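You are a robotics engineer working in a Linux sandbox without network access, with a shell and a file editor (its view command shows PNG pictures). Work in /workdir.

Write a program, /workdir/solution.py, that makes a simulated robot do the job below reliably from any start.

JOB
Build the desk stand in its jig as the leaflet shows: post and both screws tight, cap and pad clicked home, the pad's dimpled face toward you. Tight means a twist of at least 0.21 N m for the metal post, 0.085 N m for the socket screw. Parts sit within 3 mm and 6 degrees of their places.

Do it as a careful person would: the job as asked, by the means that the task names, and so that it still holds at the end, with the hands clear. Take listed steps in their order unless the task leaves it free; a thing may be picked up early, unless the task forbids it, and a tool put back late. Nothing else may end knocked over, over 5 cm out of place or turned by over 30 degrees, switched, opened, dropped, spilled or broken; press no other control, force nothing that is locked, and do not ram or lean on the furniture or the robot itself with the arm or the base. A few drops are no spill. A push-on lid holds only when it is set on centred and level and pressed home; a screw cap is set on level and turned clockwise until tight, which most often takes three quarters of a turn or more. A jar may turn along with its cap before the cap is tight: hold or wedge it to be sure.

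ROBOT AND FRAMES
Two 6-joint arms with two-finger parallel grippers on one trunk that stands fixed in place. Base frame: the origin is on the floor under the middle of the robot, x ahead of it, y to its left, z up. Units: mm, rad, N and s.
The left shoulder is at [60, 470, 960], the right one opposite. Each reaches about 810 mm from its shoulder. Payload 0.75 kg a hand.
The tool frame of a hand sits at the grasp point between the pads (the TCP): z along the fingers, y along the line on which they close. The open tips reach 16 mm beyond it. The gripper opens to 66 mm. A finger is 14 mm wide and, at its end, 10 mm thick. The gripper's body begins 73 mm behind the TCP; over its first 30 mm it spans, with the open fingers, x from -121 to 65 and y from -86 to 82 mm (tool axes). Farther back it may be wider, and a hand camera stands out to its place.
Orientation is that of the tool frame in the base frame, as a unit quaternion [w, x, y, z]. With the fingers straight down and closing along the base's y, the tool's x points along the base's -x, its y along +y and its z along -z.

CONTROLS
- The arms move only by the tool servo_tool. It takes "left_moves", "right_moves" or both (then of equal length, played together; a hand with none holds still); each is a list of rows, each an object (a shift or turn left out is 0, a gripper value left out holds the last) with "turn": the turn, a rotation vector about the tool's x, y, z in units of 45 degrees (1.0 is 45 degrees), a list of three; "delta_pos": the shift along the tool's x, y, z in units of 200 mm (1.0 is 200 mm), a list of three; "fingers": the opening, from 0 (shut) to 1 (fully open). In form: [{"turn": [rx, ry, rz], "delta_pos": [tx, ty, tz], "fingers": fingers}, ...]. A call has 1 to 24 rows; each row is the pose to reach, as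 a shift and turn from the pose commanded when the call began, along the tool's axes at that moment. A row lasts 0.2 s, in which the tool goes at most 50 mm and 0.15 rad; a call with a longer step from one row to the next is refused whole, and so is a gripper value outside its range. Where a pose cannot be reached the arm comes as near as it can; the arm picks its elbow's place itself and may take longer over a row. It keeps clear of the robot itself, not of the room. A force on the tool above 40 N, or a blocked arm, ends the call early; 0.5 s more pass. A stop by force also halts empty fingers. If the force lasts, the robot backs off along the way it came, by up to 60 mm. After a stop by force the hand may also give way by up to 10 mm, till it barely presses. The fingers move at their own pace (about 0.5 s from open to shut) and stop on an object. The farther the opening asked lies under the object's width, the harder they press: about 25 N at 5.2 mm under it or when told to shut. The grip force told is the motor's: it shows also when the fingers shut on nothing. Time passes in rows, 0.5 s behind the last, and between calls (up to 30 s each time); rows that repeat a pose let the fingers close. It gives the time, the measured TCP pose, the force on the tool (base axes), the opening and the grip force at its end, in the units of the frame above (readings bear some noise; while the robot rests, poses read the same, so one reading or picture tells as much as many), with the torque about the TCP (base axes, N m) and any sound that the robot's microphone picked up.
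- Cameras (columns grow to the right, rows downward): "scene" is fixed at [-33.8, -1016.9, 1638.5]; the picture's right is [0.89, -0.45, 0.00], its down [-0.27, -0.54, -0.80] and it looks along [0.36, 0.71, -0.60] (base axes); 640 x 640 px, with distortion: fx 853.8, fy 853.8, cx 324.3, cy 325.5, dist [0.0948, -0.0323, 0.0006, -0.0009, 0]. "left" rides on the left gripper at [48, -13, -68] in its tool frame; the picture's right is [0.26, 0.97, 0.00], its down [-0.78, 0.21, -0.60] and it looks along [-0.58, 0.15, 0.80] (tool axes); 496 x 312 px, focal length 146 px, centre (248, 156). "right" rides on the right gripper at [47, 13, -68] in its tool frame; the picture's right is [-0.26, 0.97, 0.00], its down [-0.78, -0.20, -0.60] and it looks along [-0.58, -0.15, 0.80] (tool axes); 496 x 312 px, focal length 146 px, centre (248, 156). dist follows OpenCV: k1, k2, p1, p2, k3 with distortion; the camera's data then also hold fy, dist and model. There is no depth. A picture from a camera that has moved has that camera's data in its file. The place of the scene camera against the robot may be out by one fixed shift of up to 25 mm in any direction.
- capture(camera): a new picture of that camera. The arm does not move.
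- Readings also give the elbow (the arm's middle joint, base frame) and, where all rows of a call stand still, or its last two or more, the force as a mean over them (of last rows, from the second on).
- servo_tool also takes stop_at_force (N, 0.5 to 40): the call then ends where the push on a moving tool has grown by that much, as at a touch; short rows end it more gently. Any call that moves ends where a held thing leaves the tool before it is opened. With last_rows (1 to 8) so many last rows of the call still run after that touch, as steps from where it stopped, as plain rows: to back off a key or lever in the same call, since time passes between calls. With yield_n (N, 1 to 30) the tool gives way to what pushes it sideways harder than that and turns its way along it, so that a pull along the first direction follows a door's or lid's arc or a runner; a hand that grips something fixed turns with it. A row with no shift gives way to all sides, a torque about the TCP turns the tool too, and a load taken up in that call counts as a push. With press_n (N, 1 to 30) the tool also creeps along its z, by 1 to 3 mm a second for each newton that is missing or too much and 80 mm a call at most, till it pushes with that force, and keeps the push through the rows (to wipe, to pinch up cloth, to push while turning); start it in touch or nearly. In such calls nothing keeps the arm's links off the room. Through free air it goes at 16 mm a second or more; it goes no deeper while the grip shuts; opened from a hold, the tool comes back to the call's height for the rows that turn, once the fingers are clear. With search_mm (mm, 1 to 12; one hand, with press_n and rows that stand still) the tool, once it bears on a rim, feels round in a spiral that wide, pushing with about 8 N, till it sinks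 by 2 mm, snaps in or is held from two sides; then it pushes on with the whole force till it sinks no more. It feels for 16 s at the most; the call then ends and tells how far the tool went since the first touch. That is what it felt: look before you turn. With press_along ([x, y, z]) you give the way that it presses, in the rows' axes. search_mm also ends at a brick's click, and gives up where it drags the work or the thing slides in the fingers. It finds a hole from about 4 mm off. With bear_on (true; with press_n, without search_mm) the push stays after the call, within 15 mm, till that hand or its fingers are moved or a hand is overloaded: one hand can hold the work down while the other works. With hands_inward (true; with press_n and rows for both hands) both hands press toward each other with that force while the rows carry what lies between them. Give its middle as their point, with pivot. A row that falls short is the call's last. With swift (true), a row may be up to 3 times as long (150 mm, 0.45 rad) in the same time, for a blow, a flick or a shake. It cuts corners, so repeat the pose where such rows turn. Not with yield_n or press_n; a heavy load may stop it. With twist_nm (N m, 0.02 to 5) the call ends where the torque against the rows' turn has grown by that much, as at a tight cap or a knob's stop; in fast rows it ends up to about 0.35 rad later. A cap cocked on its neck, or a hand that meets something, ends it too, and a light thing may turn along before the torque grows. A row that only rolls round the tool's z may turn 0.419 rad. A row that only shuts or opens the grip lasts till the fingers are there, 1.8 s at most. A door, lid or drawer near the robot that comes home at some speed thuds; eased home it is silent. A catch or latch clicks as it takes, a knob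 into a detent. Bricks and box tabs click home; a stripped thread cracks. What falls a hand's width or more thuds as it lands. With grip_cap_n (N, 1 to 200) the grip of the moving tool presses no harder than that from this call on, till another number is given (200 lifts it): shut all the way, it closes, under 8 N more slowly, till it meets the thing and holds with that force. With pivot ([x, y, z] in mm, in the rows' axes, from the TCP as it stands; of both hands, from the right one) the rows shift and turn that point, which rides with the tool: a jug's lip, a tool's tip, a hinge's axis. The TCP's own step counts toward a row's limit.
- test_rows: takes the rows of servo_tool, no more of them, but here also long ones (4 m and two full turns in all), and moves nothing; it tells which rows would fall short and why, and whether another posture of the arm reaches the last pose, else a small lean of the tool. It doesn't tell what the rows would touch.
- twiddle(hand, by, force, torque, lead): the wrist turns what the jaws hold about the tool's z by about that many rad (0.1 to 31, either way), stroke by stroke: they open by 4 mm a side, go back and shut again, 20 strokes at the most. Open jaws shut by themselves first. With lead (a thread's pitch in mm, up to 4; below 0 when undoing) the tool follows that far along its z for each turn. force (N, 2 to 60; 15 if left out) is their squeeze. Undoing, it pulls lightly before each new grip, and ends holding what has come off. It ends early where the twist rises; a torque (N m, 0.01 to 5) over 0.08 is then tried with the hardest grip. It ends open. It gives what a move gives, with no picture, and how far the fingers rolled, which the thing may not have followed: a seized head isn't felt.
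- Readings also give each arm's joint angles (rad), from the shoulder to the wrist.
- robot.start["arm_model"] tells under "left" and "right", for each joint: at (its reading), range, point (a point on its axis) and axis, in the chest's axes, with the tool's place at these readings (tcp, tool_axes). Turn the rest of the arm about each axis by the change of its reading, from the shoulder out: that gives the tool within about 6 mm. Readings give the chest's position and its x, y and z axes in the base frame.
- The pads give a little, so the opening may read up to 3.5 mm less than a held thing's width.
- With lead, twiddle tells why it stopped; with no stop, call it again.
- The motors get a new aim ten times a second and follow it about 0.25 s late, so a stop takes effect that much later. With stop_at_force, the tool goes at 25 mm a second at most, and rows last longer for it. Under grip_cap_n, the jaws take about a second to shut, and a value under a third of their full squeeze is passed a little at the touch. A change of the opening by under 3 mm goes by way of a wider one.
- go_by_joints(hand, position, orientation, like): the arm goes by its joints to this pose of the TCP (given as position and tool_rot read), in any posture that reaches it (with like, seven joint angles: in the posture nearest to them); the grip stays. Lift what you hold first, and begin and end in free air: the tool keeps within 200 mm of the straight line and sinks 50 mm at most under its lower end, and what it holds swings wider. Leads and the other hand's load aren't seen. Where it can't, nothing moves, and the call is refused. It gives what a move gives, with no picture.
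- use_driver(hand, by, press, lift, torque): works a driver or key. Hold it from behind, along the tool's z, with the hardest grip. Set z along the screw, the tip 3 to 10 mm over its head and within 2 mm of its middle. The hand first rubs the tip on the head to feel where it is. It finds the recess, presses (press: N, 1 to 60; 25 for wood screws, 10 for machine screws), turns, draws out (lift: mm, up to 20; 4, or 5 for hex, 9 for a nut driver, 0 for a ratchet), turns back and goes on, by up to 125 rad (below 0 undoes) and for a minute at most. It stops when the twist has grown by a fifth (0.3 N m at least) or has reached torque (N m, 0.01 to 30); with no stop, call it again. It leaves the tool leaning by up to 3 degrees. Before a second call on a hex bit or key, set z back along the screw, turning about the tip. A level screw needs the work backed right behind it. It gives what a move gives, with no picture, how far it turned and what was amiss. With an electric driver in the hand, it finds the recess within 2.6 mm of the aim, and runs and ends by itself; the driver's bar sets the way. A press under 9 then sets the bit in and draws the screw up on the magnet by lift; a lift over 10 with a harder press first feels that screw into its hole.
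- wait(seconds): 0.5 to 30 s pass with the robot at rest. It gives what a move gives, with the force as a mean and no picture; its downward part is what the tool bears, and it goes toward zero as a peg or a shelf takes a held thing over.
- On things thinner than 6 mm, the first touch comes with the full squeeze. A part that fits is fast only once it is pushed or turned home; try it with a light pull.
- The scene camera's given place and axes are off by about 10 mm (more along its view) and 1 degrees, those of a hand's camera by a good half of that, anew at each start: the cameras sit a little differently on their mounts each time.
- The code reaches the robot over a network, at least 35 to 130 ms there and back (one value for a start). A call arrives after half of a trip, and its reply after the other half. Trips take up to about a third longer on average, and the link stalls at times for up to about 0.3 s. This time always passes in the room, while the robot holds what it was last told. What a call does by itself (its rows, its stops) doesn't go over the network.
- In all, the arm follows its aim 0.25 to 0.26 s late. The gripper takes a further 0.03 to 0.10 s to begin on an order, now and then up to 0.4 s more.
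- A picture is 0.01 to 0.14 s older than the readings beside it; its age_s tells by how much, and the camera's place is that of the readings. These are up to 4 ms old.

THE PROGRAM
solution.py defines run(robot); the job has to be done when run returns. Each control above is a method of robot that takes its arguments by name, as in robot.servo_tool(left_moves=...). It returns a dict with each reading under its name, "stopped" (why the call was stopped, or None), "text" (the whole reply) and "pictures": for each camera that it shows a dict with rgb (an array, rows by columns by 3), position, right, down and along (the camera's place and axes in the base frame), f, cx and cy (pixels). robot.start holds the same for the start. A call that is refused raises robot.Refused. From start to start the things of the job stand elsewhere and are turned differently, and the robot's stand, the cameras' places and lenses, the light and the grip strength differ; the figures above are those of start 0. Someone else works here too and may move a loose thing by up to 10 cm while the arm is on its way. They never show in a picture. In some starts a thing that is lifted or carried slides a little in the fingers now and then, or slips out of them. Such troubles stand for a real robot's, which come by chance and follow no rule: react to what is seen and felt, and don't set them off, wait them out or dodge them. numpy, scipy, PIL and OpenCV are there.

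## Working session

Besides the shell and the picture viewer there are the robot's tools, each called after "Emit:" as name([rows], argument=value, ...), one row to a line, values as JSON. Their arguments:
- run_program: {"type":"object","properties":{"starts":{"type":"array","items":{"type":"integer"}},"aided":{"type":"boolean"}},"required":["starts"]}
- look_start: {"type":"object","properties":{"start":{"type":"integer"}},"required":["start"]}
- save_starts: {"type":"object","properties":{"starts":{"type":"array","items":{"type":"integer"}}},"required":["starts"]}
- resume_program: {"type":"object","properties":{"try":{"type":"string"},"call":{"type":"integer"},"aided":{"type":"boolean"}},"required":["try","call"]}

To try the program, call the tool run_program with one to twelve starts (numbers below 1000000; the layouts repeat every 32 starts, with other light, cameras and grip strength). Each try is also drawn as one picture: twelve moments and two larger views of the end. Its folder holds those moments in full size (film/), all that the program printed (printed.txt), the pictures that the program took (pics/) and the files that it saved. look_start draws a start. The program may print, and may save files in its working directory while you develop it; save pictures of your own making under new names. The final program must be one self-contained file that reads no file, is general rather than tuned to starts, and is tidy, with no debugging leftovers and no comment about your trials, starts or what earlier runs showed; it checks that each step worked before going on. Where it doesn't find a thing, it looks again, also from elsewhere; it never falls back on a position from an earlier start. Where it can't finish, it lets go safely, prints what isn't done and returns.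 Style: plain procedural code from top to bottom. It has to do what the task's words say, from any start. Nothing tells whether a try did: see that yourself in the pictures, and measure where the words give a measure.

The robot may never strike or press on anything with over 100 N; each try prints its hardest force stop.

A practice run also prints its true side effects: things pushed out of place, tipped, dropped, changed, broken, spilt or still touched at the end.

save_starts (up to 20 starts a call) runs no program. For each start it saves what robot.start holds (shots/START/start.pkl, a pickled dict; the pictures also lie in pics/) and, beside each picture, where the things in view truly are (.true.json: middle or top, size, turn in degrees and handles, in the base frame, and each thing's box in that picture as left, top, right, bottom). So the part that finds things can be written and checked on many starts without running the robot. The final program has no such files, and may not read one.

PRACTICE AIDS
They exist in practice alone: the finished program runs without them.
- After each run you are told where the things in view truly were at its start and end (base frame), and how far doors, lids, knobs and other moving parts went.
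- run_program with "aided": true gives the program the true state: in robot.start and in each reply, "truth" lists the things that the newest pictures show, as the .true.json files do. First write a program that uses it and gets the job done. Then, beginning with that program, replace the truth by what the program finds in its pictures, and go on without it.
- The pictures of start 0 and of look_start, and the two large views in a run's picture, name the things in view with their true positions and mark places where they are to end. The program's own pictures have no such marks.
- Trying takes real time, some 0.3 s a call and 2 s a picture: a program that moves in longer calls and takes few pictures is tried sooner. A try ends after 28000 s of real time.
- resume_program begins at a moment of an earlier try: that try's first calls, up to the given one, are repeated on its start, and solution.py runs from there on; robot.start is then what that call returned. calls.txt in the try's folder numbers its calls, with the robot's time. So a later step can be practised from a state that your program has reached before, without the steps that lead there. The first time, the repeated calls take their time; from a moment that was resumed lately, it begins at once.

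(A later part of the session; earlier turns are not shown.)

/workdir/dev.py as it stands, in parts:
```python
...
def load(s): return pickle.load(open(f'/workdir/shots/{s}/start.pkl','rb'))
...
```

```bash
cd /workdir; cat kin.py; echo -------; cat vis.py; echo -------; cat dev.py; echo ------; cat ex.py
```

```text
import numpy as np
from scipy.spatial.transform import Rotation as Rot
SH={'left':np.array([60,470,960.]),'right':np.array([60,-470,960.])}
SG={'left':-1,'right':1}
def Rz(a): c,s=np.cos(a),np.sin(a); return np.array([[c,-s,0],[s,c,0],[0,0,1.]])
def Ry(a): c,s=np.cos(a),np.sin(a); return np.array([[c,0,s],[0,1,0],[-s,0,c]])
def Rx(a): c,s=np.cos(a),np.sin(a); return np.array([[1,0,0],[0,c,-s],[0,s,c]])
LT=199.7
def q6(r,h): return np.array(r[h+'_joint angles'])[[0,1,3,4,5,6]]
def fk(h,q):
    s=SG[h]; R=Rz(s*q[0])@Ry(q[1]); p=SH[h]+R@[60,0,300]
    R=R@Ry(q[2])@Rz(s*q[3]); p=p+R[:,2]*300
    R=R@Ry(q[4])@Rz(s*q[5]); return p+R[:,2]*LT,R
def ik(h,p,R):
    s=SG[h]; w=p-LT*R[:,2]-SH[h]; a=np.arctan2(w[1],w[0]); r=np.hypot(w[0],w[1]); d=np.linalg.norm(w); L=np.hypot(60,300); o=np.arctan2(60,300)
    e=np.arccos(np.clip((d*d-L*L-300**2)/(2*L*300),-1,1))
    q1=np.arctan2(r,w[2])-np.arctan2(300*np.sin(e),L+300*np.cos(e))-o; q2=e+o
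    M=(Rz(a)@Ry(q1+q2)).T@R
    return np.array([s*a,q1,q2,s*np.arctan2(M[1,2],M[0,2]),np.arccos(np.clip(M[2,2],-1,1)),s*np.arctan2(M[2,1],-M[2,0])])
def mat(q): return Rot.from_quat([q[1],q[2],q[3],q[0]]).as_matrix()
-------
import numpy as np, cv2
from kin import *
F,CX,CY=145.9,247.5,155.5
def disc(x,y,z0,z1,r,hole=0.): return (0,x,y,z0,z1,r,hole,0.)
def block(x,y,z0,z1,length,width,yaw=0.): return (1,x,y,z0,z1,length/2,width/2,np.radians(yaw))
def edges(solids,eye,step):
    P,T,K=[],[],[]
    def line(a,b,k):
        a,b=np.array(a,float),np.array(b,float); L=np.linalg.norm(b-a); n=int(L/step+0.537)
        if n:
            P.append(a+np.outer((np.arange(n)+.5)/n,b-a)); T.append(np.tile((b-a)/L,(n,1))); K.append(np.full(n,k))
    for k,(kind,x,y,z0,z1,a,b,yaw) in enumerate(solids):
        if kind==0:
            for r in (a,b) if b else (a,):
                n=max(12,int(6.283*r/step)); t=np.arange(n)*2*np.pi/n; c,s=np.cos(t),np.sin(t)
                for z in (z0,z1):
                    P.append(np.c_[x+r*c,y+r*s,np.full(n,z)]); T.append(np.c_[-s,c,0*c]); K.append(np.full(n,k))
            d=np.hypot(eye[0]-x,eye[1]-y)
            if d>a*1.05:
                for s in (-1,1):
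                    t=np.arctan2(eye[1]-y,eye[0]-x)+s*np.arccos(a/d); u,v=x+a*np.cos(t),y+a*np.sin(t)
                    line((u,v,z0),(u,v,z1),k)
        else:
            c=np.array([[a,b],[-a,b],[-a,-b],[a,-b]])@Rz(yaw)[:2,:2].T+[x,y]
            for i in range(4):
                line((*c[i],z0),(*c[i],z1),k)
                for z in (z0,z1): line((*c[i],z),(*c[i-1],z),k)
    return np.vstack(P),np.vstack(T),np.concatenate(K)
def hidden(solids,P,eye,grow=-0.15):
    out=np.zeros(len(P),bool); D=eye-P+1e-9
    for kind,x,y,z0,z1,a,b,yaw in solids:
        u,v=(z0-grow-P[:,2])/D[:,2],(z1+grow-P[:,2])/D[:,2]
        lo,hi=np.maximum(np.minimum(u,v),0),np.minimum(np.maximum(u,v),1)
        p,d=P[:,:2]-[x,y],D[:,:2]
        if kind==0:
            A,B=(d*d).sum(1),(p*d).sum(1); w=np.sqrt(np.maximum(B*B-A*((p*p).sum(1)-(a+grow)**2),0))
            lo,hi=np.maximum(lo,(-B-w)/A),np.minimum(hi,(-B+w)/A)
            hit=hi>lo
            if b: hit&=np.maximum(np.hypot(*(p+d*lo[:,None]).T),np.hypot(*(p+d*hi[:,None]).T))>b-grow
        else:
            r=Rz(yaw)[:2,:2]; p,d=p@r,d@r; e=np.array([a,b])+grow
            u,v=(-e-p)/d,(e-p)/d
            hit=np.minimum(hi,np.maximum(u,v).min(1))>np.maximum(lo,np.minimum(u,v).max(1))
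        out|=hit
    return out
def buried(solids,P,K):
    out=np.zeros(len(P),bool)
    for k,(kind,x,y,z0,z1,a,b,yaw) in enumerate(solids):
        p=P[:,:2]-[x,y]; top=np.array([s[4] for s in solids])[K]
        if kind==0: r=np.hypot(*p.T); i=(r<a+.05)&(r>b-.05)
        else: i=(abs(p@Rz(yaw)[:2,:2])<np.array([a,b])+.05).all(1)
        out|=i&(K!=k)&(P[:,2]>z0-.05)&(P[:,2]<z1+.3)&(top<z1+.3)
    return out
def project(P,eye,M):
    c=(P-eye)@M; z=np.maximum(c[...,2:],1.)
    return F*c[...,:2]/z+[CX,CY]
def sample(img,uv):
    uv=uv.astype(np.float32); return cv2.remap(img,uv[...,0],uv[...,1],cv2.INTER_LINEAR,borderMode=cv2.BORDER_REPLICATE)
def prepare(rgb):
    g=(rgb.astype(np.float32)/255)**0.7
    g=cv2.GaussianBlur(g,(0,0),0.6)
    return np.dstack([cv2.Sobel(g,-1,1,0,ksize=3),cv2.Sobel(g,-1,0,1,ksize=3)]).reshape(*g.shape[:2],2,3)*(255/8)
def profile(grad,uv,n,reach):
    s=np.arange(-np.ceil(reach*2)-1,np.ceil(reach*2)+1.1)/2
    at=(uv[:,None]+s[None,:,None]*n[:,None]).astype(np.float32)
    gx,gy=(cv2.remap(np.ascontiguousarray(grad[:,:,i]),at[...,0],at[...,1],cv2.INTER_CUBIC) for i in (0,1))
    nx,ny=n[:,None,0,None],n[:,None,1,None]
    along=np.sqrt(((gx*nx+gy*ny)**2).mean(2)); across=np.sqrt(((gy*nx-gx*ny)**2).mean(2))
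    return s,along,across
def find_edges(grad,uv,n,sigma):
    s,g,x=profile(grad,uv,n,2.5*sigma+.5)
    m=g[:,1:-1]; peak=(m>g[:,:-2])&(m>=g[:,2:])&(x[:,1:-1]<0.6*m)
    sc=peak*m/(m+25)*np.exp(-.5*(s[1:-1]/(sigma+.4))**2)
    k=sc.argmax(1); i=np.arange(len(k)); a,b,c=g[i,k],g[i,k+1],g[i,k+2]
    off=s[k+1]+0.25*(a-c)/np.minimum(a-2*b+c,-1e-6)
    return off,np.where((sc[i,k]>0)&(b>2.5),b/(b+12),0)
-------
import numpy as np, cv2, json, pickle
from PIL import Image
from scipy.spatial.transform import Rotation as Rot
def load(s): return pickle.load(open(f'/workdir/shots/{s}/start.pkl','rb'))
def truth(s):
    seen={}
    for c in ('scene','left','right'):
        for t in json.load(open(f'/workdir/shots/{s}/pics/000_{c}.true.json'))['things']:
            seen[(t['name'],tuple(t['centre']))]=t
    return list(seen.values())
def ray(p,u,v):
    K=np.array([[p['f'],0,p['cx']],[0,p.get('fy',p['f']),p['cy']],[0,0,1.]])
    x=cv2.undistortPoints(np.array([[[u,v]]],float),K,np.array(p.get('dist',[0,0,0,0,0.]),float))[0,0]
    return np.array(p['right'])*x[0]+np.array(p['down'])*x[1]+np.array(p['along'])
def hit(p,u,v,z):
    d=ray(p,u,v); o=np.array(p['position']); return o+d*(z-o[2])/d[2]
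def pic(path):
    p=json.load(open(path.replace('.png','.json')))
    for k in ('position','right','down','along'): p[k]=np.array(p[k])
    p['rgb']=np.array(Image.open(path).convert('RGB')); return p
def sheet(ims,cols,out,scale=1,labels=None):
    ims=[np.array(Image.open(i).convert('RGB')) if isinstance(i,str) else i for i in ims]
    ims=[cv2.resize(i,None,fx=scale,fy=scale,interpolation=cv2.INTER_CUBIC if scale>=1 else cv2.INTER_AREA) for i in ims]
    h=max(i.shape[0] for i in ims); w=max(i.shape[1] for i in ims)
    rows=-(-len(ims)//cols); W=np.zeros((rows*h,cols*w,3),np.uint8)
    for k,i in enumerate(ims):
        if i.ndim==2: i=np.dstack([i]*3)
        W[k//cols*h:k//cols*h+i.shape[0],k%cols*w:k%cols*w+i.shape[1]]=i
        if labels: cv2.putText(W,str(labels[k]),(k%cols*w+4,k//cols*h+16),0,0.55,(255,60,60),2)
    Image.fromarray(W).save(out)
------
import numpy as np, time, os, pickle
from scipy.spatial.transform import Rotation as Rot
DOWN=np.diag([-1.,1,-1])
SH={'left':np.array([60,470,960.]),'right':np.array([60,-470,960.])}
def quat(R):
    q=Rot.from_matrix(R).as_quat(); return [float(q[3]),float(q[0]),float(q[1]),float(q[2])]
def mat(q): return Rot.from_quat([q[1],q[2],q[3],q[0]]).as_matrix()
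def ori(head,tilt,lean=None):
    if lean is None: return Rot.from_euler('z',head,degrees=True).as_matrix()@Rot.from_euler('y',-tilt,degrees=True).as_matrix()@DOWN
    a=np.radians(lean); ax=np.array([np.sin(a),-np.cos(a),0])
    return Rot.from_rotvec(ax*np.radians(tilt)).as_matrix()@Rot.from_euler('z',head,degrees=True).as_matrix()@DOWN
def reach(h,p,R): return np.linalg.norm(np.array(p)-200*R[:,2]-SH[h])
class X:
    def __init__(s,robot):
        s.robot=robot; s.r=robot.start; s.log=[]; s.n=0
        s.cmd={h:s.pose(h) for h in SH}
    def pose(s,h): return np.array(s.r[h+'_position']),mat(s.r[h+'_tool_rot'])
    def call(s,name,**k):
        r=getattr(s.robot,name)(**k)
        if 'time' in r: s.r=r
        if r['stopped']: print('STOP',name,r['stopped'])
        return r
    def move(s,h,p,R=None,fingers=None,step=45,hold=0,**k):
        p=np.array(p,float)
        while True:
            p0,R0=s.cmd[h]
            if R is None: R=R0
            d=R0.T@(p-p0); w=Rot.from_matrix(R0.T@R).as_rotvec()
            n=max(1,int(np.ceil(max(np.linalg.norm(d)/step,np.linalg.norm(w)/0.14))))
            m=min(n,24-hold)
            rows=[{'delta_pos':list(d*(i+1)/n/200),'turn':list(w*(i+1)/n/(np.pi/4))} for i in range(m)]
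            if fingers is not None:
                for q in rows: q['fingers']=fingers
            rows+=[rows[-1]]*hold
            r=s.call('servo_tool',**{h+'_moves':rows},**k)
            s.cmd[h]=(p0+R0@d*m/n,R0@Rot.from_rotvec(w*m/n).as_matrix())
            if r['stopped']: s.cmd[h]=s.pose(h); return r
            if m==n: return r
    def err(s,h):
        p,R=s.pose(h); return (p-s.cmd[h][0]).round(1),np.degrees(Rot.from_matrix(R@s.cmd[h][1].T).as_rotvec()).round(2)
    def snap(s,h,tag=''):
        r=s.robot.capture(camera=h); p=r['pictures'][h]
        s.log.append(dict(tag=tag,cam=h,pic=p,read={k:v for k,v in s.r.items() if k not in('pictures','text')},truth=r.get('truth'),cmd=dict(s.cmd)))
        return p
    def save(s): pickle.dump(s.log,open('log.pkl','wb'))
def lean_for(h,p,head,rmax=590,base=0):
    p=np.array(p,float); d=p-SH[h]; lean=np.degrees(np.arctan2(d[1],d[0]))
    for t in range(base,60):
        R=ori(head,t,lean)
        if reach(h,p,R)<rmax: return R
def visit(x,h,p,R,tag,safe=1010):
    p=np.array(p,float)
    c,Rc=x.cmd[h]
    if np.linalg.norm((c-p)[:2])>40:
        up=np.array([*c[:2],max(c[2],safe)])
        while reach(h,up,Rc)>592: up[:2]+=(SH[h]-up)[:2]*0.01
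        x.move(h,up)
        ov=np.array([*p[:2],max(p[2],safe)])
        while reach(h,ov,R)>592: ov[:2]+=(SH[h]-ov)[:2]*0.01
        x.move(h,ov,R)
    x.move(h,p,R,hold=1); x.snap(h,tag)
    print(tag,p,x.err(h))
```

```bash
cd /workdir; cat cal.py; echo -------; cat f2.py
```

```text
from dev import *; from vis import *
import sys,time
np.set_printoptions(suppress=True,precision=2,linewidth=170)
DIM0=dict(jx0=-62,jx1=192,jw=120,jz=8,nr=47.5,nl=24,nw=4,nz=13,yx=9.5,yy=-50.5,yl=5,yw=10,yz=13,
 t1x=130,t1l=24,t1w=32,t1z=131,t1r=137,t2x=162,t2l=20,t2w=32,t2z=144,t2r=150,rw=3.5,
 fz=3,tabw=12,sr=8,sz=36,tr=4,
 dnr=16,dh=7,dnz=25,dbz=3,
 slh=16.5,pr=16,pnr=11,pz=80,
 ch=11.5,cz=16,cx=50,cpr=12,cbw=18,cbz=11,cez=12,pinr=5,pinh=3,
 ax=90,ah=5.5,az=12,ar=11,aw=18,abx=72,abz=12,
 hx=33,hr=12,hh=5.5,hz=12,hbw=16,hl=26,hw=16,hfw=24,hfz=6,
 bz=3,bpr=8,nh=6,npr=5,npz=22,cuh=3.5,cuz=21.5,spr=8,sph=3.3,spz=16,
 wl=165,ww=66,wh=8.5,wpr=7,wpz=24,wsr=14,
 rl=180,rw2=125,ry=-35,rz=3,pdz=27,shr=5,shz=12,capz=13,capr=19.5)
def models(d):
    g=type('D',(),d)
    m={}
    m['jig']=[block((g.jx0+g.jx1)/2,0,0,g.jz,g.jx1-g.jx0,g.jw)]+[block(g.nr*np.cos(np.radians(a)),g.nr*np.sin(np.radians(a)),g.jz,g.nz,g.nw,g.nl,a) for a in (45,135,225,315)]+[block(s*g.yx,g.yy,g.jz,g.yz,g.yl,g.yw) for s in (-1,1)]
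    for x,l,w,z,r in ((g.t1x,g.t1l,g.t1w,g.t1z,g.t1r),(g.t2x,g.t2l,g.t2w,g.t2z,g.t2r)):
        m['jig']+=[block(x,0,g.jz,z,l,w)]+[block(x,s*(w-g.rw)/2,z,r,l,g.rw) for s in (-1,1)]
    m['foot']=[disc(0,0,0,g.fz,45),block(0,-50,0,g.fz,g.tabw,14),disc(0,0,g.fz,g.sz,g.sr),disc(0,0,g.sz,52,g.tr)]
    m['dome']=[disc(0,0,0,g.dbz,45),disc(0,0,g.dnz,33,g.dnr,g.dh)]
    m['sleeve']=[disc(0,0,0,80,20,g.slh)]
    m['post']=[disc(0,0,0,g.pz,g.pr),disc(0,0,g.pz,111,g.pnr)]
    m['collar']=[disc(0,0,0,g.cz,21,g.ch),block(30,0,0,g.cbz,30,g.cbw),disc(g.cx,0,0,g.cez,g.cpr),disc(g.cx,0,g.cez,30.5,g.pinr,g.pinh)]
    m['arm']=[disc(0,0,0,g.az,g.ar,g.ah),block(40,0,0,g.abz,66,g.aw),block((g.abx+g.ax)/2,0,0,g.az,g.ax-g.abx,24),disc(g.ax,0,0,g.az,12),disc(g.ax,0,g.az,32,g.pinr,g.pinh)]
    m['holder']=[disc(0,0,0,g.hz,g.hr,g.hh),block(15,0,0,g.hz,14,g.hbw),block(g.hx,0,0,g.hfz,g.hl,g.hfw),block(g.hx,0,g.hfz,32,g.hl,g.hw)]
    m['cap']=[disc(0,0,0,g.capz,g.capr)]
    m['screw']=[disc(0,0,0,g.shz,3),disc(0,0,g.shz,18,g.shr)]
    b=[block(0,0,0,g.bz,250,60)]
    for i in range(6):
        x=-107.5+43*i
        if i<2: b+=[disc(x,0,g.bz,16,g.bpr),disc(x,0,16,18,12,g.nh),disc(x,0,18,g.npz,g.npr)]
        elif i<4: b+=[disc(x,0,g.bz,16,g.bpr),disc(x,0,16,g.cuz,11,g.cuh)]
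        else: b+=[disc(x,0,g.bz,g.spz,g.spr,g.sph)]
    m['board']=b
    m['tray']=[block(0,0,0,g.bz,g.wl,g.ww)]+[s for x in (-47.5,47.5) for s in (disc(x,0,g.bz,16,g.wsr),disc(x,0,16,22,28,g.wh),disc(x,0,22,g.wpz,g.wpr))]
    m['rack']=[block(0,g.ry,0,g.rz,g.rl,g.rw2)]
    m['pad']=[block(0,0,g.pdz,132,86,8)]
    return m
MOUNT={'left':np.array([48.,-12.9,-67.6]),'right':np.array([48.,12.9,-67.6])}
AXES={'left':np.array([[0.2560,0.9667,0],[-0.7750,0.2053,-0.5977],[-0.5778,0.1530,0.8017]]).T,'right':np.array([[-0.2560,0.9667,0],[-0.7750,-0.2053,-0.5977],[-0.5778,-0.1530,0.8017]]).T}
for h in AXES: AXES[h]=Rot.from_matrix(AXES[h]).as_matrix()
NC=19
SIG=np.array([2,2,2,3,3,3,4,4,4,.5,.5,.5,1,1,2,2,1,1,1])
def truepose(h,q,y):
    s=SG[h]; B=Ry(q[1]+q[2]); W=B@Rz(s*q[3]); z=(W@Ry(q[4]))[:,2]
    hand=np.cross(z,[0,0,-1.]); upper=np.sin(q[1]+.197); fore=B[0,2]
    dq=y[:6]+[0,y[12]*upper+y[16]*fore+y[17]*hand[1],y[13]*fore+y[18]*hand[1],y[14]*s*hand@B[:,2],y[15]*hand@W[:,1],0]
    return fk(h,q+np.radians(dq))
def campose(h,q,y,e=np.zeros(6)):
    p,R=truepose(h,q,y)
    return p+e[:3]+R@(MOUNT[h]+y[6:9]),Rot.from_rotvec(np.radians(e[3:])).as_matrix()@R@Rot.from_rotvec(np.radians(y[9:12])).as_matrix()@AXES[h]
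def readq(l):
    h=l['cam']; c=l['pic']; M=Rot.from_matrix(np.array([c['right'],c['down'],c['along']]).T).as_matrix()
    return ik(h,np.array(l['read'][h+'_position']),M@AXES[h].T)
def world(P,t): return P@Rz(np.radians(t[2])).T+[t[0],t[1],750]
def local(P,t): return (P-[t[0],t[1],750])@Rz(np.radians(t[2]))
def visible(m,things,name,eye,M,mask):
    kind=name.rstrip('12'); t=things[name]; e=local(eye,t); step=max(1.5,np.linalg.norm(e)/80)
    P,T,K=edges(m[kind],e,step); W=world(P,t); uv=project(W,eye,M)
    ok=(((W-eye)@M)[:,2]>20)&(uv[:,0]>4)&(uv[:,0]<491)&(uv[:,1]>4)&(uv[:,1]<307)
    ok[ok]=mask[uv[ok,1].astype(int),uv[ok,0].astype(int)]
    if ok.sum()<6: return None
    ok&=~buried(m[kind],P,K)
    for n2,t2 in things.items():
        i=np.where(ok)[0]; ok[i]=~hidden(m[n2.rstrip('12')],local(W[i],t2),local(eye,t2),-.15 if n2==name else 2)
    if ok.sum()<6: return None
    d=project(world(P[ok]+T[ok]*.1,t),eye,M)-uv[ok]; L=np.linalg.norm(d,axis=1)
    return dict(step=step,ok=ok,P=P[ok],uv=uv[ok],n=np.c_[-d[:,1],d[:,0]]/L[:,None],w=np.minimum(1,L*10*step/1.5),e=e,K=K[ok])
def fit(L,things,cal,dims,sigmas,free_dims=(),wobble=None,anchor={},verbose=True):
    masks={h:cv2.erode((np.percentile(np.array([l['pic']['rgb'].max(2) for l in L if l['cam']==h]),75,axis=0)>90).astype(np.uint8),np.ones((7,7)))>0 for h in cal}
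    names=list(things); H=list(cal); nd=len(free_dims); o1=NC*len(H); o2=o1+3*len(names); o3=o2+nd; N=o3+(6*len(L) if wobble else 0)
    for l in L: l.setdefault('e',np.zeros(6)); l['q']=readq(l)
    for sg in sigmas:
        A=np.zeros((N,N)); b=np.zeros(N); m=models(dims); md=[models({**dims,k:dims[k]+1e-3}) for k in free_dims]; stat={}
        for li,l in enumerate(L):
            h=l['cam']; eye,M=campose(h,l['q'],cal[h],l['e']); grad=prepare(l['pic']['rgb'])
            cams=[campose(h,l['q'],cal[h]+1e-3*v,l['e']) for v in np.eye(NC)]; idx0=list(H.index(h)*NC+np.arange(NC))
            if wobble: cams+=[campose(h,l['q'],cal[h],l['e']+1e-3*v) for v in np.eye(6)]; idx0+=list(o3+6*li+np.arange(6))
            for ni,name in enumerate(names):
                t=things[name]; kind=name.rstrip('12')
                if np.linalg.norm(local(eye,t))>450: continue
                v=visible(m,things,name,eye,M,masks[h])
                if v is None: continue
                W=world(v['P'],t); s_px=max(.5,sg*F/np.median(((W-eye)@M)[:,2]))
                off,w=find_edges(grad,v['uv'],v['n'],s_px); w=w*v['w']/(1+(off/s_px)**2)**2/.5**2/4
                U=[project(W,*c) for c in cams]+[project(world(v['P'],t+1e-3*d),eye,M) for d in np.eye(3)]; idx=idx0+list(o1+3*ni+np.arange(3))
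                for k in range(nd):
                    if md[k][kind]!=m[kind]:
                        P2=edges(md[k][kind],v['e'],v['step'])[0]
                        if len(P2)==len(v['ok']): U.append(project(world(P2[v['ok']],t),eye,M)); idx.append(o2+k)
                J=((np.array(U)-v['uv'])*v['n']).sum(2).T/1e-3
                A[np.ix_(idx,idx)]+=J.T@(J*w[:,None]); b[idx]+=J.T@(w*off); stat.setdefault(name,[]).append(abs(off[w>0.01]))
        x=np.r_[np.concatenate([cal[h] for h in H]),np.zeros(3*len(names)),np.zeros(nd)]; pr=np.r_[np.tile(1/SIG**2,len(H)),np.full(3*len(names),1e-2),np.full(nd,1.)]
        for n,a in anchor.items(): i=o1+3*names.index(n); x[i:i+2]=things[n][:2]-a; pr[i:i+2]=1/.3**2
        if wobble: x=np.r_[x,np.concatenate([l['e'] for l in L])]; pr=np.r_[pr,np.tile(np.repeat(1/np.array(wobble)**2,3),len(L))]
        dx=np.linalg.solve(A+np.diag(pr),b-pr*x)
        for i,h in enumerate(H): cal[h]=cal[h]+dx[i*NC:(i+1)*NC]
        for i,n in enumerate(names): things[n]=things[n]+dx[o1+3*i:o1+3*i+3]
        for k,n in enumerate(free_dims): dims[n]+=dx[o2+k]
        if wobble:
            for li,l in enumerate(L): l['e']=l['e']+dx[o3+6*li:o3+6*li+6]
        if verbose: print(sg,' '.join(f'{n}:{np.median(np.concatenate(v)):.2f}' for n,v in stat.items()),flush=True)
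    return masks
def overlay(l,things,cal,dims,S=3,only=None,mask=None):
    h=l['cam']; eye,M=campose(h,readq(l),cal[h],l.get('e',np.zeros(6))); m=models(dims)
    im=cv2.resize((255*(l['pic']['rgb']/255)**.7).astype(np.uint8),None,fx=S,fy=S,interpolation=cv2.INTER_CUBIC)
    for n in things:
        v=visible(m,things,n,eye,M,np.ones((312,496),bool))
        if v:
            for u in (v['uv']+.5)*S-.5: cv2.circle(im,(int(u[0]*8),int(u[1]*8)),6,(255,0,0),-1,cv2.LINE_AA,3)
    return im
def from_truth(T):
    th={}; g=lambda n:[t for t in T if t['name']==n]
    for k,n,off in (('foot','foot plate',(0,6)),('dome','base dome',(0,0)),('sleeve','grip sleeve',(0,0)),('post','metal post',(0,0)),('collar','arm collar',(-20.5,0)),('arm','swivel arm',(-45.5,0)),('holder','pad holder',(-17,0)),('cap','post cap',(0,0)),('pad','sample charging pad',(0,0)),('rack','sample charging pad',(0,0))):
        for t in g(n): th[k]=np.r_[t['centre'][:2]+Rz(np.radians(t['yaw']))[:2,:2]@off,t['yaw']]
    w=g('steel weight'); th['tray']=np.r_[np.mean([t['centre'][:2] for t in w],0),w[0]['yaw']]
    w=g('brass cup washer'); th['board']=np.r_[np.mean([t['centre'][:2] for t in w],0),w[0]['yaw']]
    for i,t in enumerate(g('socket screw')):
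        if t['foot_top_z'][0]<751: th['screw%d'%(i+1)]=np.r_[t['centre'][:2],0.]
    return th
-------
from cal import *
from scipy.optimize import least_squares
# edges: p0, p1 in finger coords (x, y outward, z); side: which fingers ('far' from camera, 'near'), sign of the outside normal set by a point inside
ED=[[(7.3,.4,16.8),(0.5,0,14.5)],[(-.7,.3,11),(-18.5,6.3,-48)],[(9.5,1.5,13),(25,12,-30)],[(5,3,-14),(10,5.8,-40)],[(22,7.7,-56),(0,7.7,-56)],[(13,6.5,-46),(22,7.3,-52)]]
ED=np.array(ED,float)
INS=np.array([[3,1,8],[0,2,0],[10,4,-15],[14,5,-25],[10,8,-62],[22,6,-42]],float)
def geom(ED,h,m,gap):
    e=MOUNT[h]+m[...,:3]; M=Rot.from_rotvec(np.radians(m[3:])).as_matrix()@AXES[h]; out=[]
    for s in (-1,1):
        for k,(a,b) in enumerate(ED):
            near=(s*MOUNT[h][1]>0)
            if k>=3 and (gap<50 or (near and k==3)): continue
            t=np.linspace(0,1,4 if k==0 else 16)[:,None]
            if k==4: t=t*(.25 if near else .6)
            P=(a+(b-a)*t+[0,gap/2,0])*[1,s,1]; uv=project(P,e,M); d=uv[-1]-uv[0]; n=np.array([-d[1],d[0]])/np.hypot(*d)
            if n@(project((INS[k]+[0,gap/2,0])*[1,s,1],e,M)-uv[0])>0: n=-n
            out.append((uv,np.tile(n,(len(uv),1)),np.full(len(uv),k)))
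    return [np.concatenate(x) for x in zip(*out)]
def coarse(g,h,gap):
    best=(-1e9,None); c=np.zeros(3)
    for step,n in((2.5,3),(1,2)):
        for d in np.mgrid[-n:n+1,-n:n+1,-n:n+1].reshape(3,-1).T*step+c:
            uv,nn,k=geom(ED,h,np.r_[d,0,0,0],gap); k=k<3
            sc=(sample(g,(uv+4*nn)[None,k])-sample(g,(uv-4*nn)[None,k])).mean()
            if sc>best[0]: best=(sc,d)
        c=best[1]
    return np.r_[c,0,0,0]
def meas(G,uv,n,r):
    s=np.arange(-r,r+.01,.25); p=sample(G,uv[:,None]+s[None,:,None]*n[:,None]); d=p[:,4:]-p[:,:-4]; s=s[2:-2]
    sc=d*(p[:,:-4]<np.maximum(p[:,4:]*.9,60))*(sample(G,(uv[:,None]+(s[None,:,None]-3)*n[:,None]))<70); k=sc.argmax(1); i=np.arange(len(k)); w=np.maximum(d-.5*d[i,k][:,None],0)*(abs(s-s[k][:,None])<2.1)
    return (w*s).sum(1)/(w.sum(1)+1e-9),(sc[i,k]>12)&(uv[:,1]<305)&(uv[:,0]>5)&(uv[:,0]<490)
if __name__=='__main__':
    V=[]
    for s in range(32):
        st=load(s)
        for h in SH: V.append((len(V),h,st[h+'_finger_gap'],st['pictures'][h]['rgb']))
    L=pickle.load(open('runs/006_start0/log.pkl','rb'))
    for l in L[2:12]: V.append((list(SH).index(l['cam']),l['cam'],l['read'][l['cam']+'_finger_gap'],l['pic']['rgb']))
    G=[cv2.GaussianBlur(v[3].astype(np.float32).mean(2),(0,0),.6) for v in V]
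    m=np.array([coarse(cv2.GaussianBlur(np.clip(G[i],30,90),(0,0),2),V[i][1],V[i][2]) for i in range(64)])
    E0=ED.copy()
    for r in (7,5,4,3,3,2,2):
        n=ED.size; N=n+64*6; A=np.zeros((N,N)); b=np.zeros(N); res=[]
        for (i,h,gap,_),g in zip(V,G):
            uv,nn,k=geom(ED,h,m[i],gap); off,ok=meas(g,uv,nn,r+1)
            U=[geom(ED+1e-3*d.reshape(ED.shape),h,m[i],gap)[0] for d in np.eye(n)]+[geom(ED,h,m[i]+1e-3*d,gap)[0] for d in np.eye(6)]
            J=((np.array(U)-uv)*nn).sum(2).T/1e-3; w=ok/(1+(off/(r/3))**2)**2*4; idx=np.r_[np.arange(n),n+6*i+np.arange(6)]
            A[np.ix_(idx,idx)]+=J.T@(J*w[:,None]); b[idx]+=J.T@(w*off); res.append(np.c_[k,off][ok])
        pr=np.r_[np.full(n,.3),np.tile([1/9]*3+[1/.16]*3,64)]
        dx=np.linalg.solve(A+np.diag(pr),b-pr*np.r_[(ED-E0).ravel(),m.ravel()]); ED=ED+dx[:n].reshape(ED.shape); m+=dx[n:].reshape(-1,6)
        res=np.vstack(res); print(r,[round(np.median(abs(res[res[:,0]==k,1])),2) for k in range(len(ED))])
    print(ED.reshape(-1,6)); print(m[:2],m.mean(0),m.std(0),abs(m).max(0)); print(np.sort(np.linalg.norm(m[:,:3],axis=1)))
    pickle.dump((ED,m),open('f2.pkl','wb'))
    ims=[]
    for j in (2,3,9,12,13,67):
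        i,h,gap,im=V[j]; im=cv2.resize(im,None,fx=2,fy=2)
        for u in geom(ED,h,m[i],gap)[0]: cv2.circle(im,(int(u[0]*2+1),int(u[1]*2+1)),1,(255,0,0),-1)
        ims.append(im[200:])
    sheet(ims,2,'v/a.png',scale=.8)
```

```bash
cd /workdir; ls v start0/pics runs runs/006_start0 | head -80; python -c "
import pickle
d=pickle.load(open('c3w.pkl','rb'))
print(type(d),len(d))
for x in d:
    try:
        print({k:(round(float(v),1) if not hasattr(v,'shape') or v.shape==() else v.round(2)) for k,v in x.items()})
    except Exception as e: print(e)
"; cat shots/0/pics/000_scene.true.json | head -c 3000
```

```text
runs:
003_start5
004_start0
005_start0
006_start0
007_start0

runs/006_start0:
calls.txt
cams.pkl
film
film.png
log.pkl
pics
printed.txt
solution.py
tracks.pkl

start0/pics:
000_left.json
000_left.png
000_right.json
000_right.png
000_scene.json
000_scene.png

v:
a.png
b.png
leaf0.png
parts0.png
scenes.png
<class 'tuple'> 5
{'foot': array([ 3.6256e+02,  7.7200e+01, -1.7000e-01]), 'dome': array([403.8 , 213.15,  24.79]), 'sleeve': array([628.88, 191.67,  34.43]), 'post': array([445.2 , 313.97, 137.06]), 'collar': array([ 384.05, -290.55, -113.75]), 'arm': array([ 595.57, -285.34,  161.57]), 'holder': array([ 464.02, -310.75,  102.32]), 'cap': array([ 431.2 , -411.28, -169.62]), 'pad': array([ 586.09, -446.04,  -88.96]), 'rack': array([ 587.84, -446.01,  -90.76]), 'tray': array([524.07, 178.48, -91.44]), 'board': array([558.79, -51.73, -90.2 ]), 'screw1': array([5.9559e+02, 1.2737e+02, 6.0000e-02]), 'screw2': array([4.9672e+02, 2.6720e+01, 7.0000e-02]), 'jig': array([414.69, -45.11, -89.87])}
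{'left': array([ 0.59,  0.27,  0.44, -0.57, -1.94,  0.18,  1.61,  1.55, -0.6 ,
        0.  ,  0.47, -0.03,  0.28,  0.32,  2.21, -0.7 , -0.73,  0.01,
        0.12]), 'right': array([ 0.46, -0.02,  0.55, -1.41, -0.59, -1.98,  0.86, -0.53, -1.61,
       -0.24,  0.15, -0.05,  0.03, -0.2 ,  1.77, -0.14, -0.14,  0.23,
       -0.57])}
{'jx0': -64.3, 'jx1': 200.3, 'jw': 123.0, 'jz': 6.1, 'nr': 48.8, 'nl': 23.9, 'nw': 5.6, 'nz': 9.9, 'yx': 9.4, 'yy': -52.5, 'yl': 5.9, 'yw': 10.9, 'yz': 11.3, 't1x': 136.9, 't1l': 27.9, 't1w': 33.6, 't1z': 140.5, 't1r': 146.0, 't2x': 176.1, 't2l': 19.8, 't2w': 33.7, 't2z': 157.1, 't2r': 162.6, 'rw': 4.5, 'fz': 1.6, 'tabw': 12.3, 'sr': 7.8, 'sz': 33.7, 'tr': 3.3, 'dnr': 19.5, 'dh': 7.9, 'dnz': 32.0, 'dbz': 4.7, 'slh': 17.5, 'pr': 15.8, 'pnr': 10.6, 'pz': 80.8, 'ch': 11.9, 'cz': 19.0, 'cx': 49.9, 'cpr': 11.9, 'cbw': 17.3, 'cbz': 12.0, 'cez': 11.5, 'pinr': 5.1, 'pinh': 3.2, 'ax': 89.0, 'ah': 6.0, 'az': 12.1, 'ar': 11.9, 'aw': 17.5, 'abx': 71.6, 'abz': 11.9, 'hx': 33.9, 'hr': 12.0, 'hh': 6.1, 'hz': 12.4, 'hbw': 17.6, 'hl': 23.9, 'hw': 17.5, 'hfw': 24.5, 'hfz': 2.8, 'bz': 3.2, 'bpr': 7.4, 'nh': 5.6, 'npr': 5.3, 'npz': 21.0, 'cuh': 3.1, 'cuz': 19.7, 'spr': 8.2, 'sph': 3.7, 'spz': 17.0, 'wl': 164.9, 'ww': 70.4, 'wh': 8.3, 'wpr': 6.5, 'wpz': 20.4, 'wsr': 13.2, 'rl': 180.3, 'rw2': 125.3, 'ry': -35.0, 'rz': 2.9, 'pdz': 28.5, 'shr': 4.4, 'shz': 15.6, 'capz': 10.9, 'capr': 19.6}
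{'foot': array([363.,  77.]), 'dome': array([404., 213.]), 'sleeve': array([627., 192.]), 'post': array([445., 314.]), 'cap': array([ 432., -410.]), 'tray': array([523.5, 178.5]), 'board': array([558. , -53.5]), 'screw1': array([596., 127.]), 'screw2': array([497.,  27.])}
'numpy.ndarray' object has no attribute 'items'
{"time_s": 0.0, "things": [{"name": "foot plate", "centre": [363.0, 71.0, 776.0], "size": [90.0, 102.0, 52.0], "yaw": 0.0, "tilt": 0, "foot_top_z": [750.0, 802.0], "box": [218, 318, 271, 360]}, {"name": "steel weight", "centre": [525.0, 226.0, 769.0], "size": [56.0, 56.0, 6.0], "yaw": -91.0, "tilt": 0, "foot_top_z": [766.0, 772.0], "box": [281, 261, 310, 279]}, {"name": "steel weight", "centre": [522.0, 131.0, 769.0], "size": [56.0, 56.0, 6.0], "yaw": -91.0, "tilt": 0, "foot_top_z": [766.0, 772.0], "box": [300, 286, 331, 305]}, {"name": "base dome", "centre": [404.0, 213.0, 766.0], "size": [90.0, 90.0, 33.0], "yaw": 24.0, "tilt": 0, "foot_top_z": [750.0, 783.0], "box": [214, 277, 263, 312]}, {"name": "grip sleeve", "centre": [627.0, 192.0, 790.0], "size": [40.0, 40.0, 80.0], "yaw": 33.0, "tilt": 0, "foot_top_z": [750.0, 830.0], "box": [340, 232, 362, 279]}, {"name": "arm collar", "centre": [376.0, -308.0, 765.0], "size": [83.0, 42.0, 30.0], "yaw": -114.0, "tilt": 0, "foot_top_z": [750.0, 781.0], "box": [340, 462, 370, 517]}, {"name": "swivel arm", "centre": [553.0, -270.0, 766.0], "size": [113.0, 24.0, 32.0], "yaw": 162.0, "tilt": 0, "foot_top_z": [750.0, 782.0], "box": [411, 422, 486, 446]}, {"name": "pad holder", "centre": [461.0, -293.0, 766.0], "size": [58.0, 24.0, 32.0], "yaw": 103.0, "tilt": 0, "foot_top_z": [750.0, 782.0], "box": [383, 437, 419, 480]}, {"name": "nylon washer", "centre": [558.0, 54.0, 767.0], "size": [24.0, 24.0, 2.0], "yaw": -90.0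, "tilt": 0, "foot_top_z": [766.0, 768.0], "box": [345, 309, 359, 318]}, {"name": "brass cup washer", "centre": [558.0, -32.0, 769.0], "size": [22.0, 22.0, 6.0], "yaw": -90.0, "tilt": 0, "foot_top_z": [766.0, 771.0], "box": [369, 334, 382, 345]}, {"name": "nylon washer", "centre": [558.0, 11.0, 767.0], "size": [24.0, 24.0, 2.0], "yaw": -90.0, "tilt": 0, "foot_top_z": [766.0, 768.0], "box": [357, 322, 370, 331]}, {"name": "brass cup washer", "centre": [558.0, -75.0, 769.0], "size": [22.0, 22.0, 6.0], "yaw": -90.0, "tilt": 0, "foot_top_z": [766.0, 771.0], "box": [381, 348, 395, 359]}, {"name": "metal post", "centre": [445.0, 314.0, 805.0], "size": [32.0, 32.0, 111.0], "yaw": 137.0, "tilt": 0, "foot_top_z": [750.0, 861.0], "box": [229, 213, 248, 270]}, {"name": "post cap", "centre": [432.0, -410.0, 757.0], "size": [39.0, 39.0, 15.0], "yaw": -170.0, "tilt": 0, "foot_top_z": [750.0, 765.0], "box": [413, 514, 443, 544]}, {"name": "sample charging pad", "centre": [585.0, -443.0, 820.0], "size": [86.0, 8.0, 123.0], "yaw": -91.0, "tilt": 0, "foot_top_z": [759.0, 882.0], "box": [521, 423, 576, 517]}, {"name": "socket screw", "centre": [596.0, 127.0, 759.0], "size": [10.0, 10.0, 18.0], "yaw": -139.0, "tilt": 0, "foot_top_z": [750.0, 768.0], "box": [349, 286, 355, 296]}]}
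```

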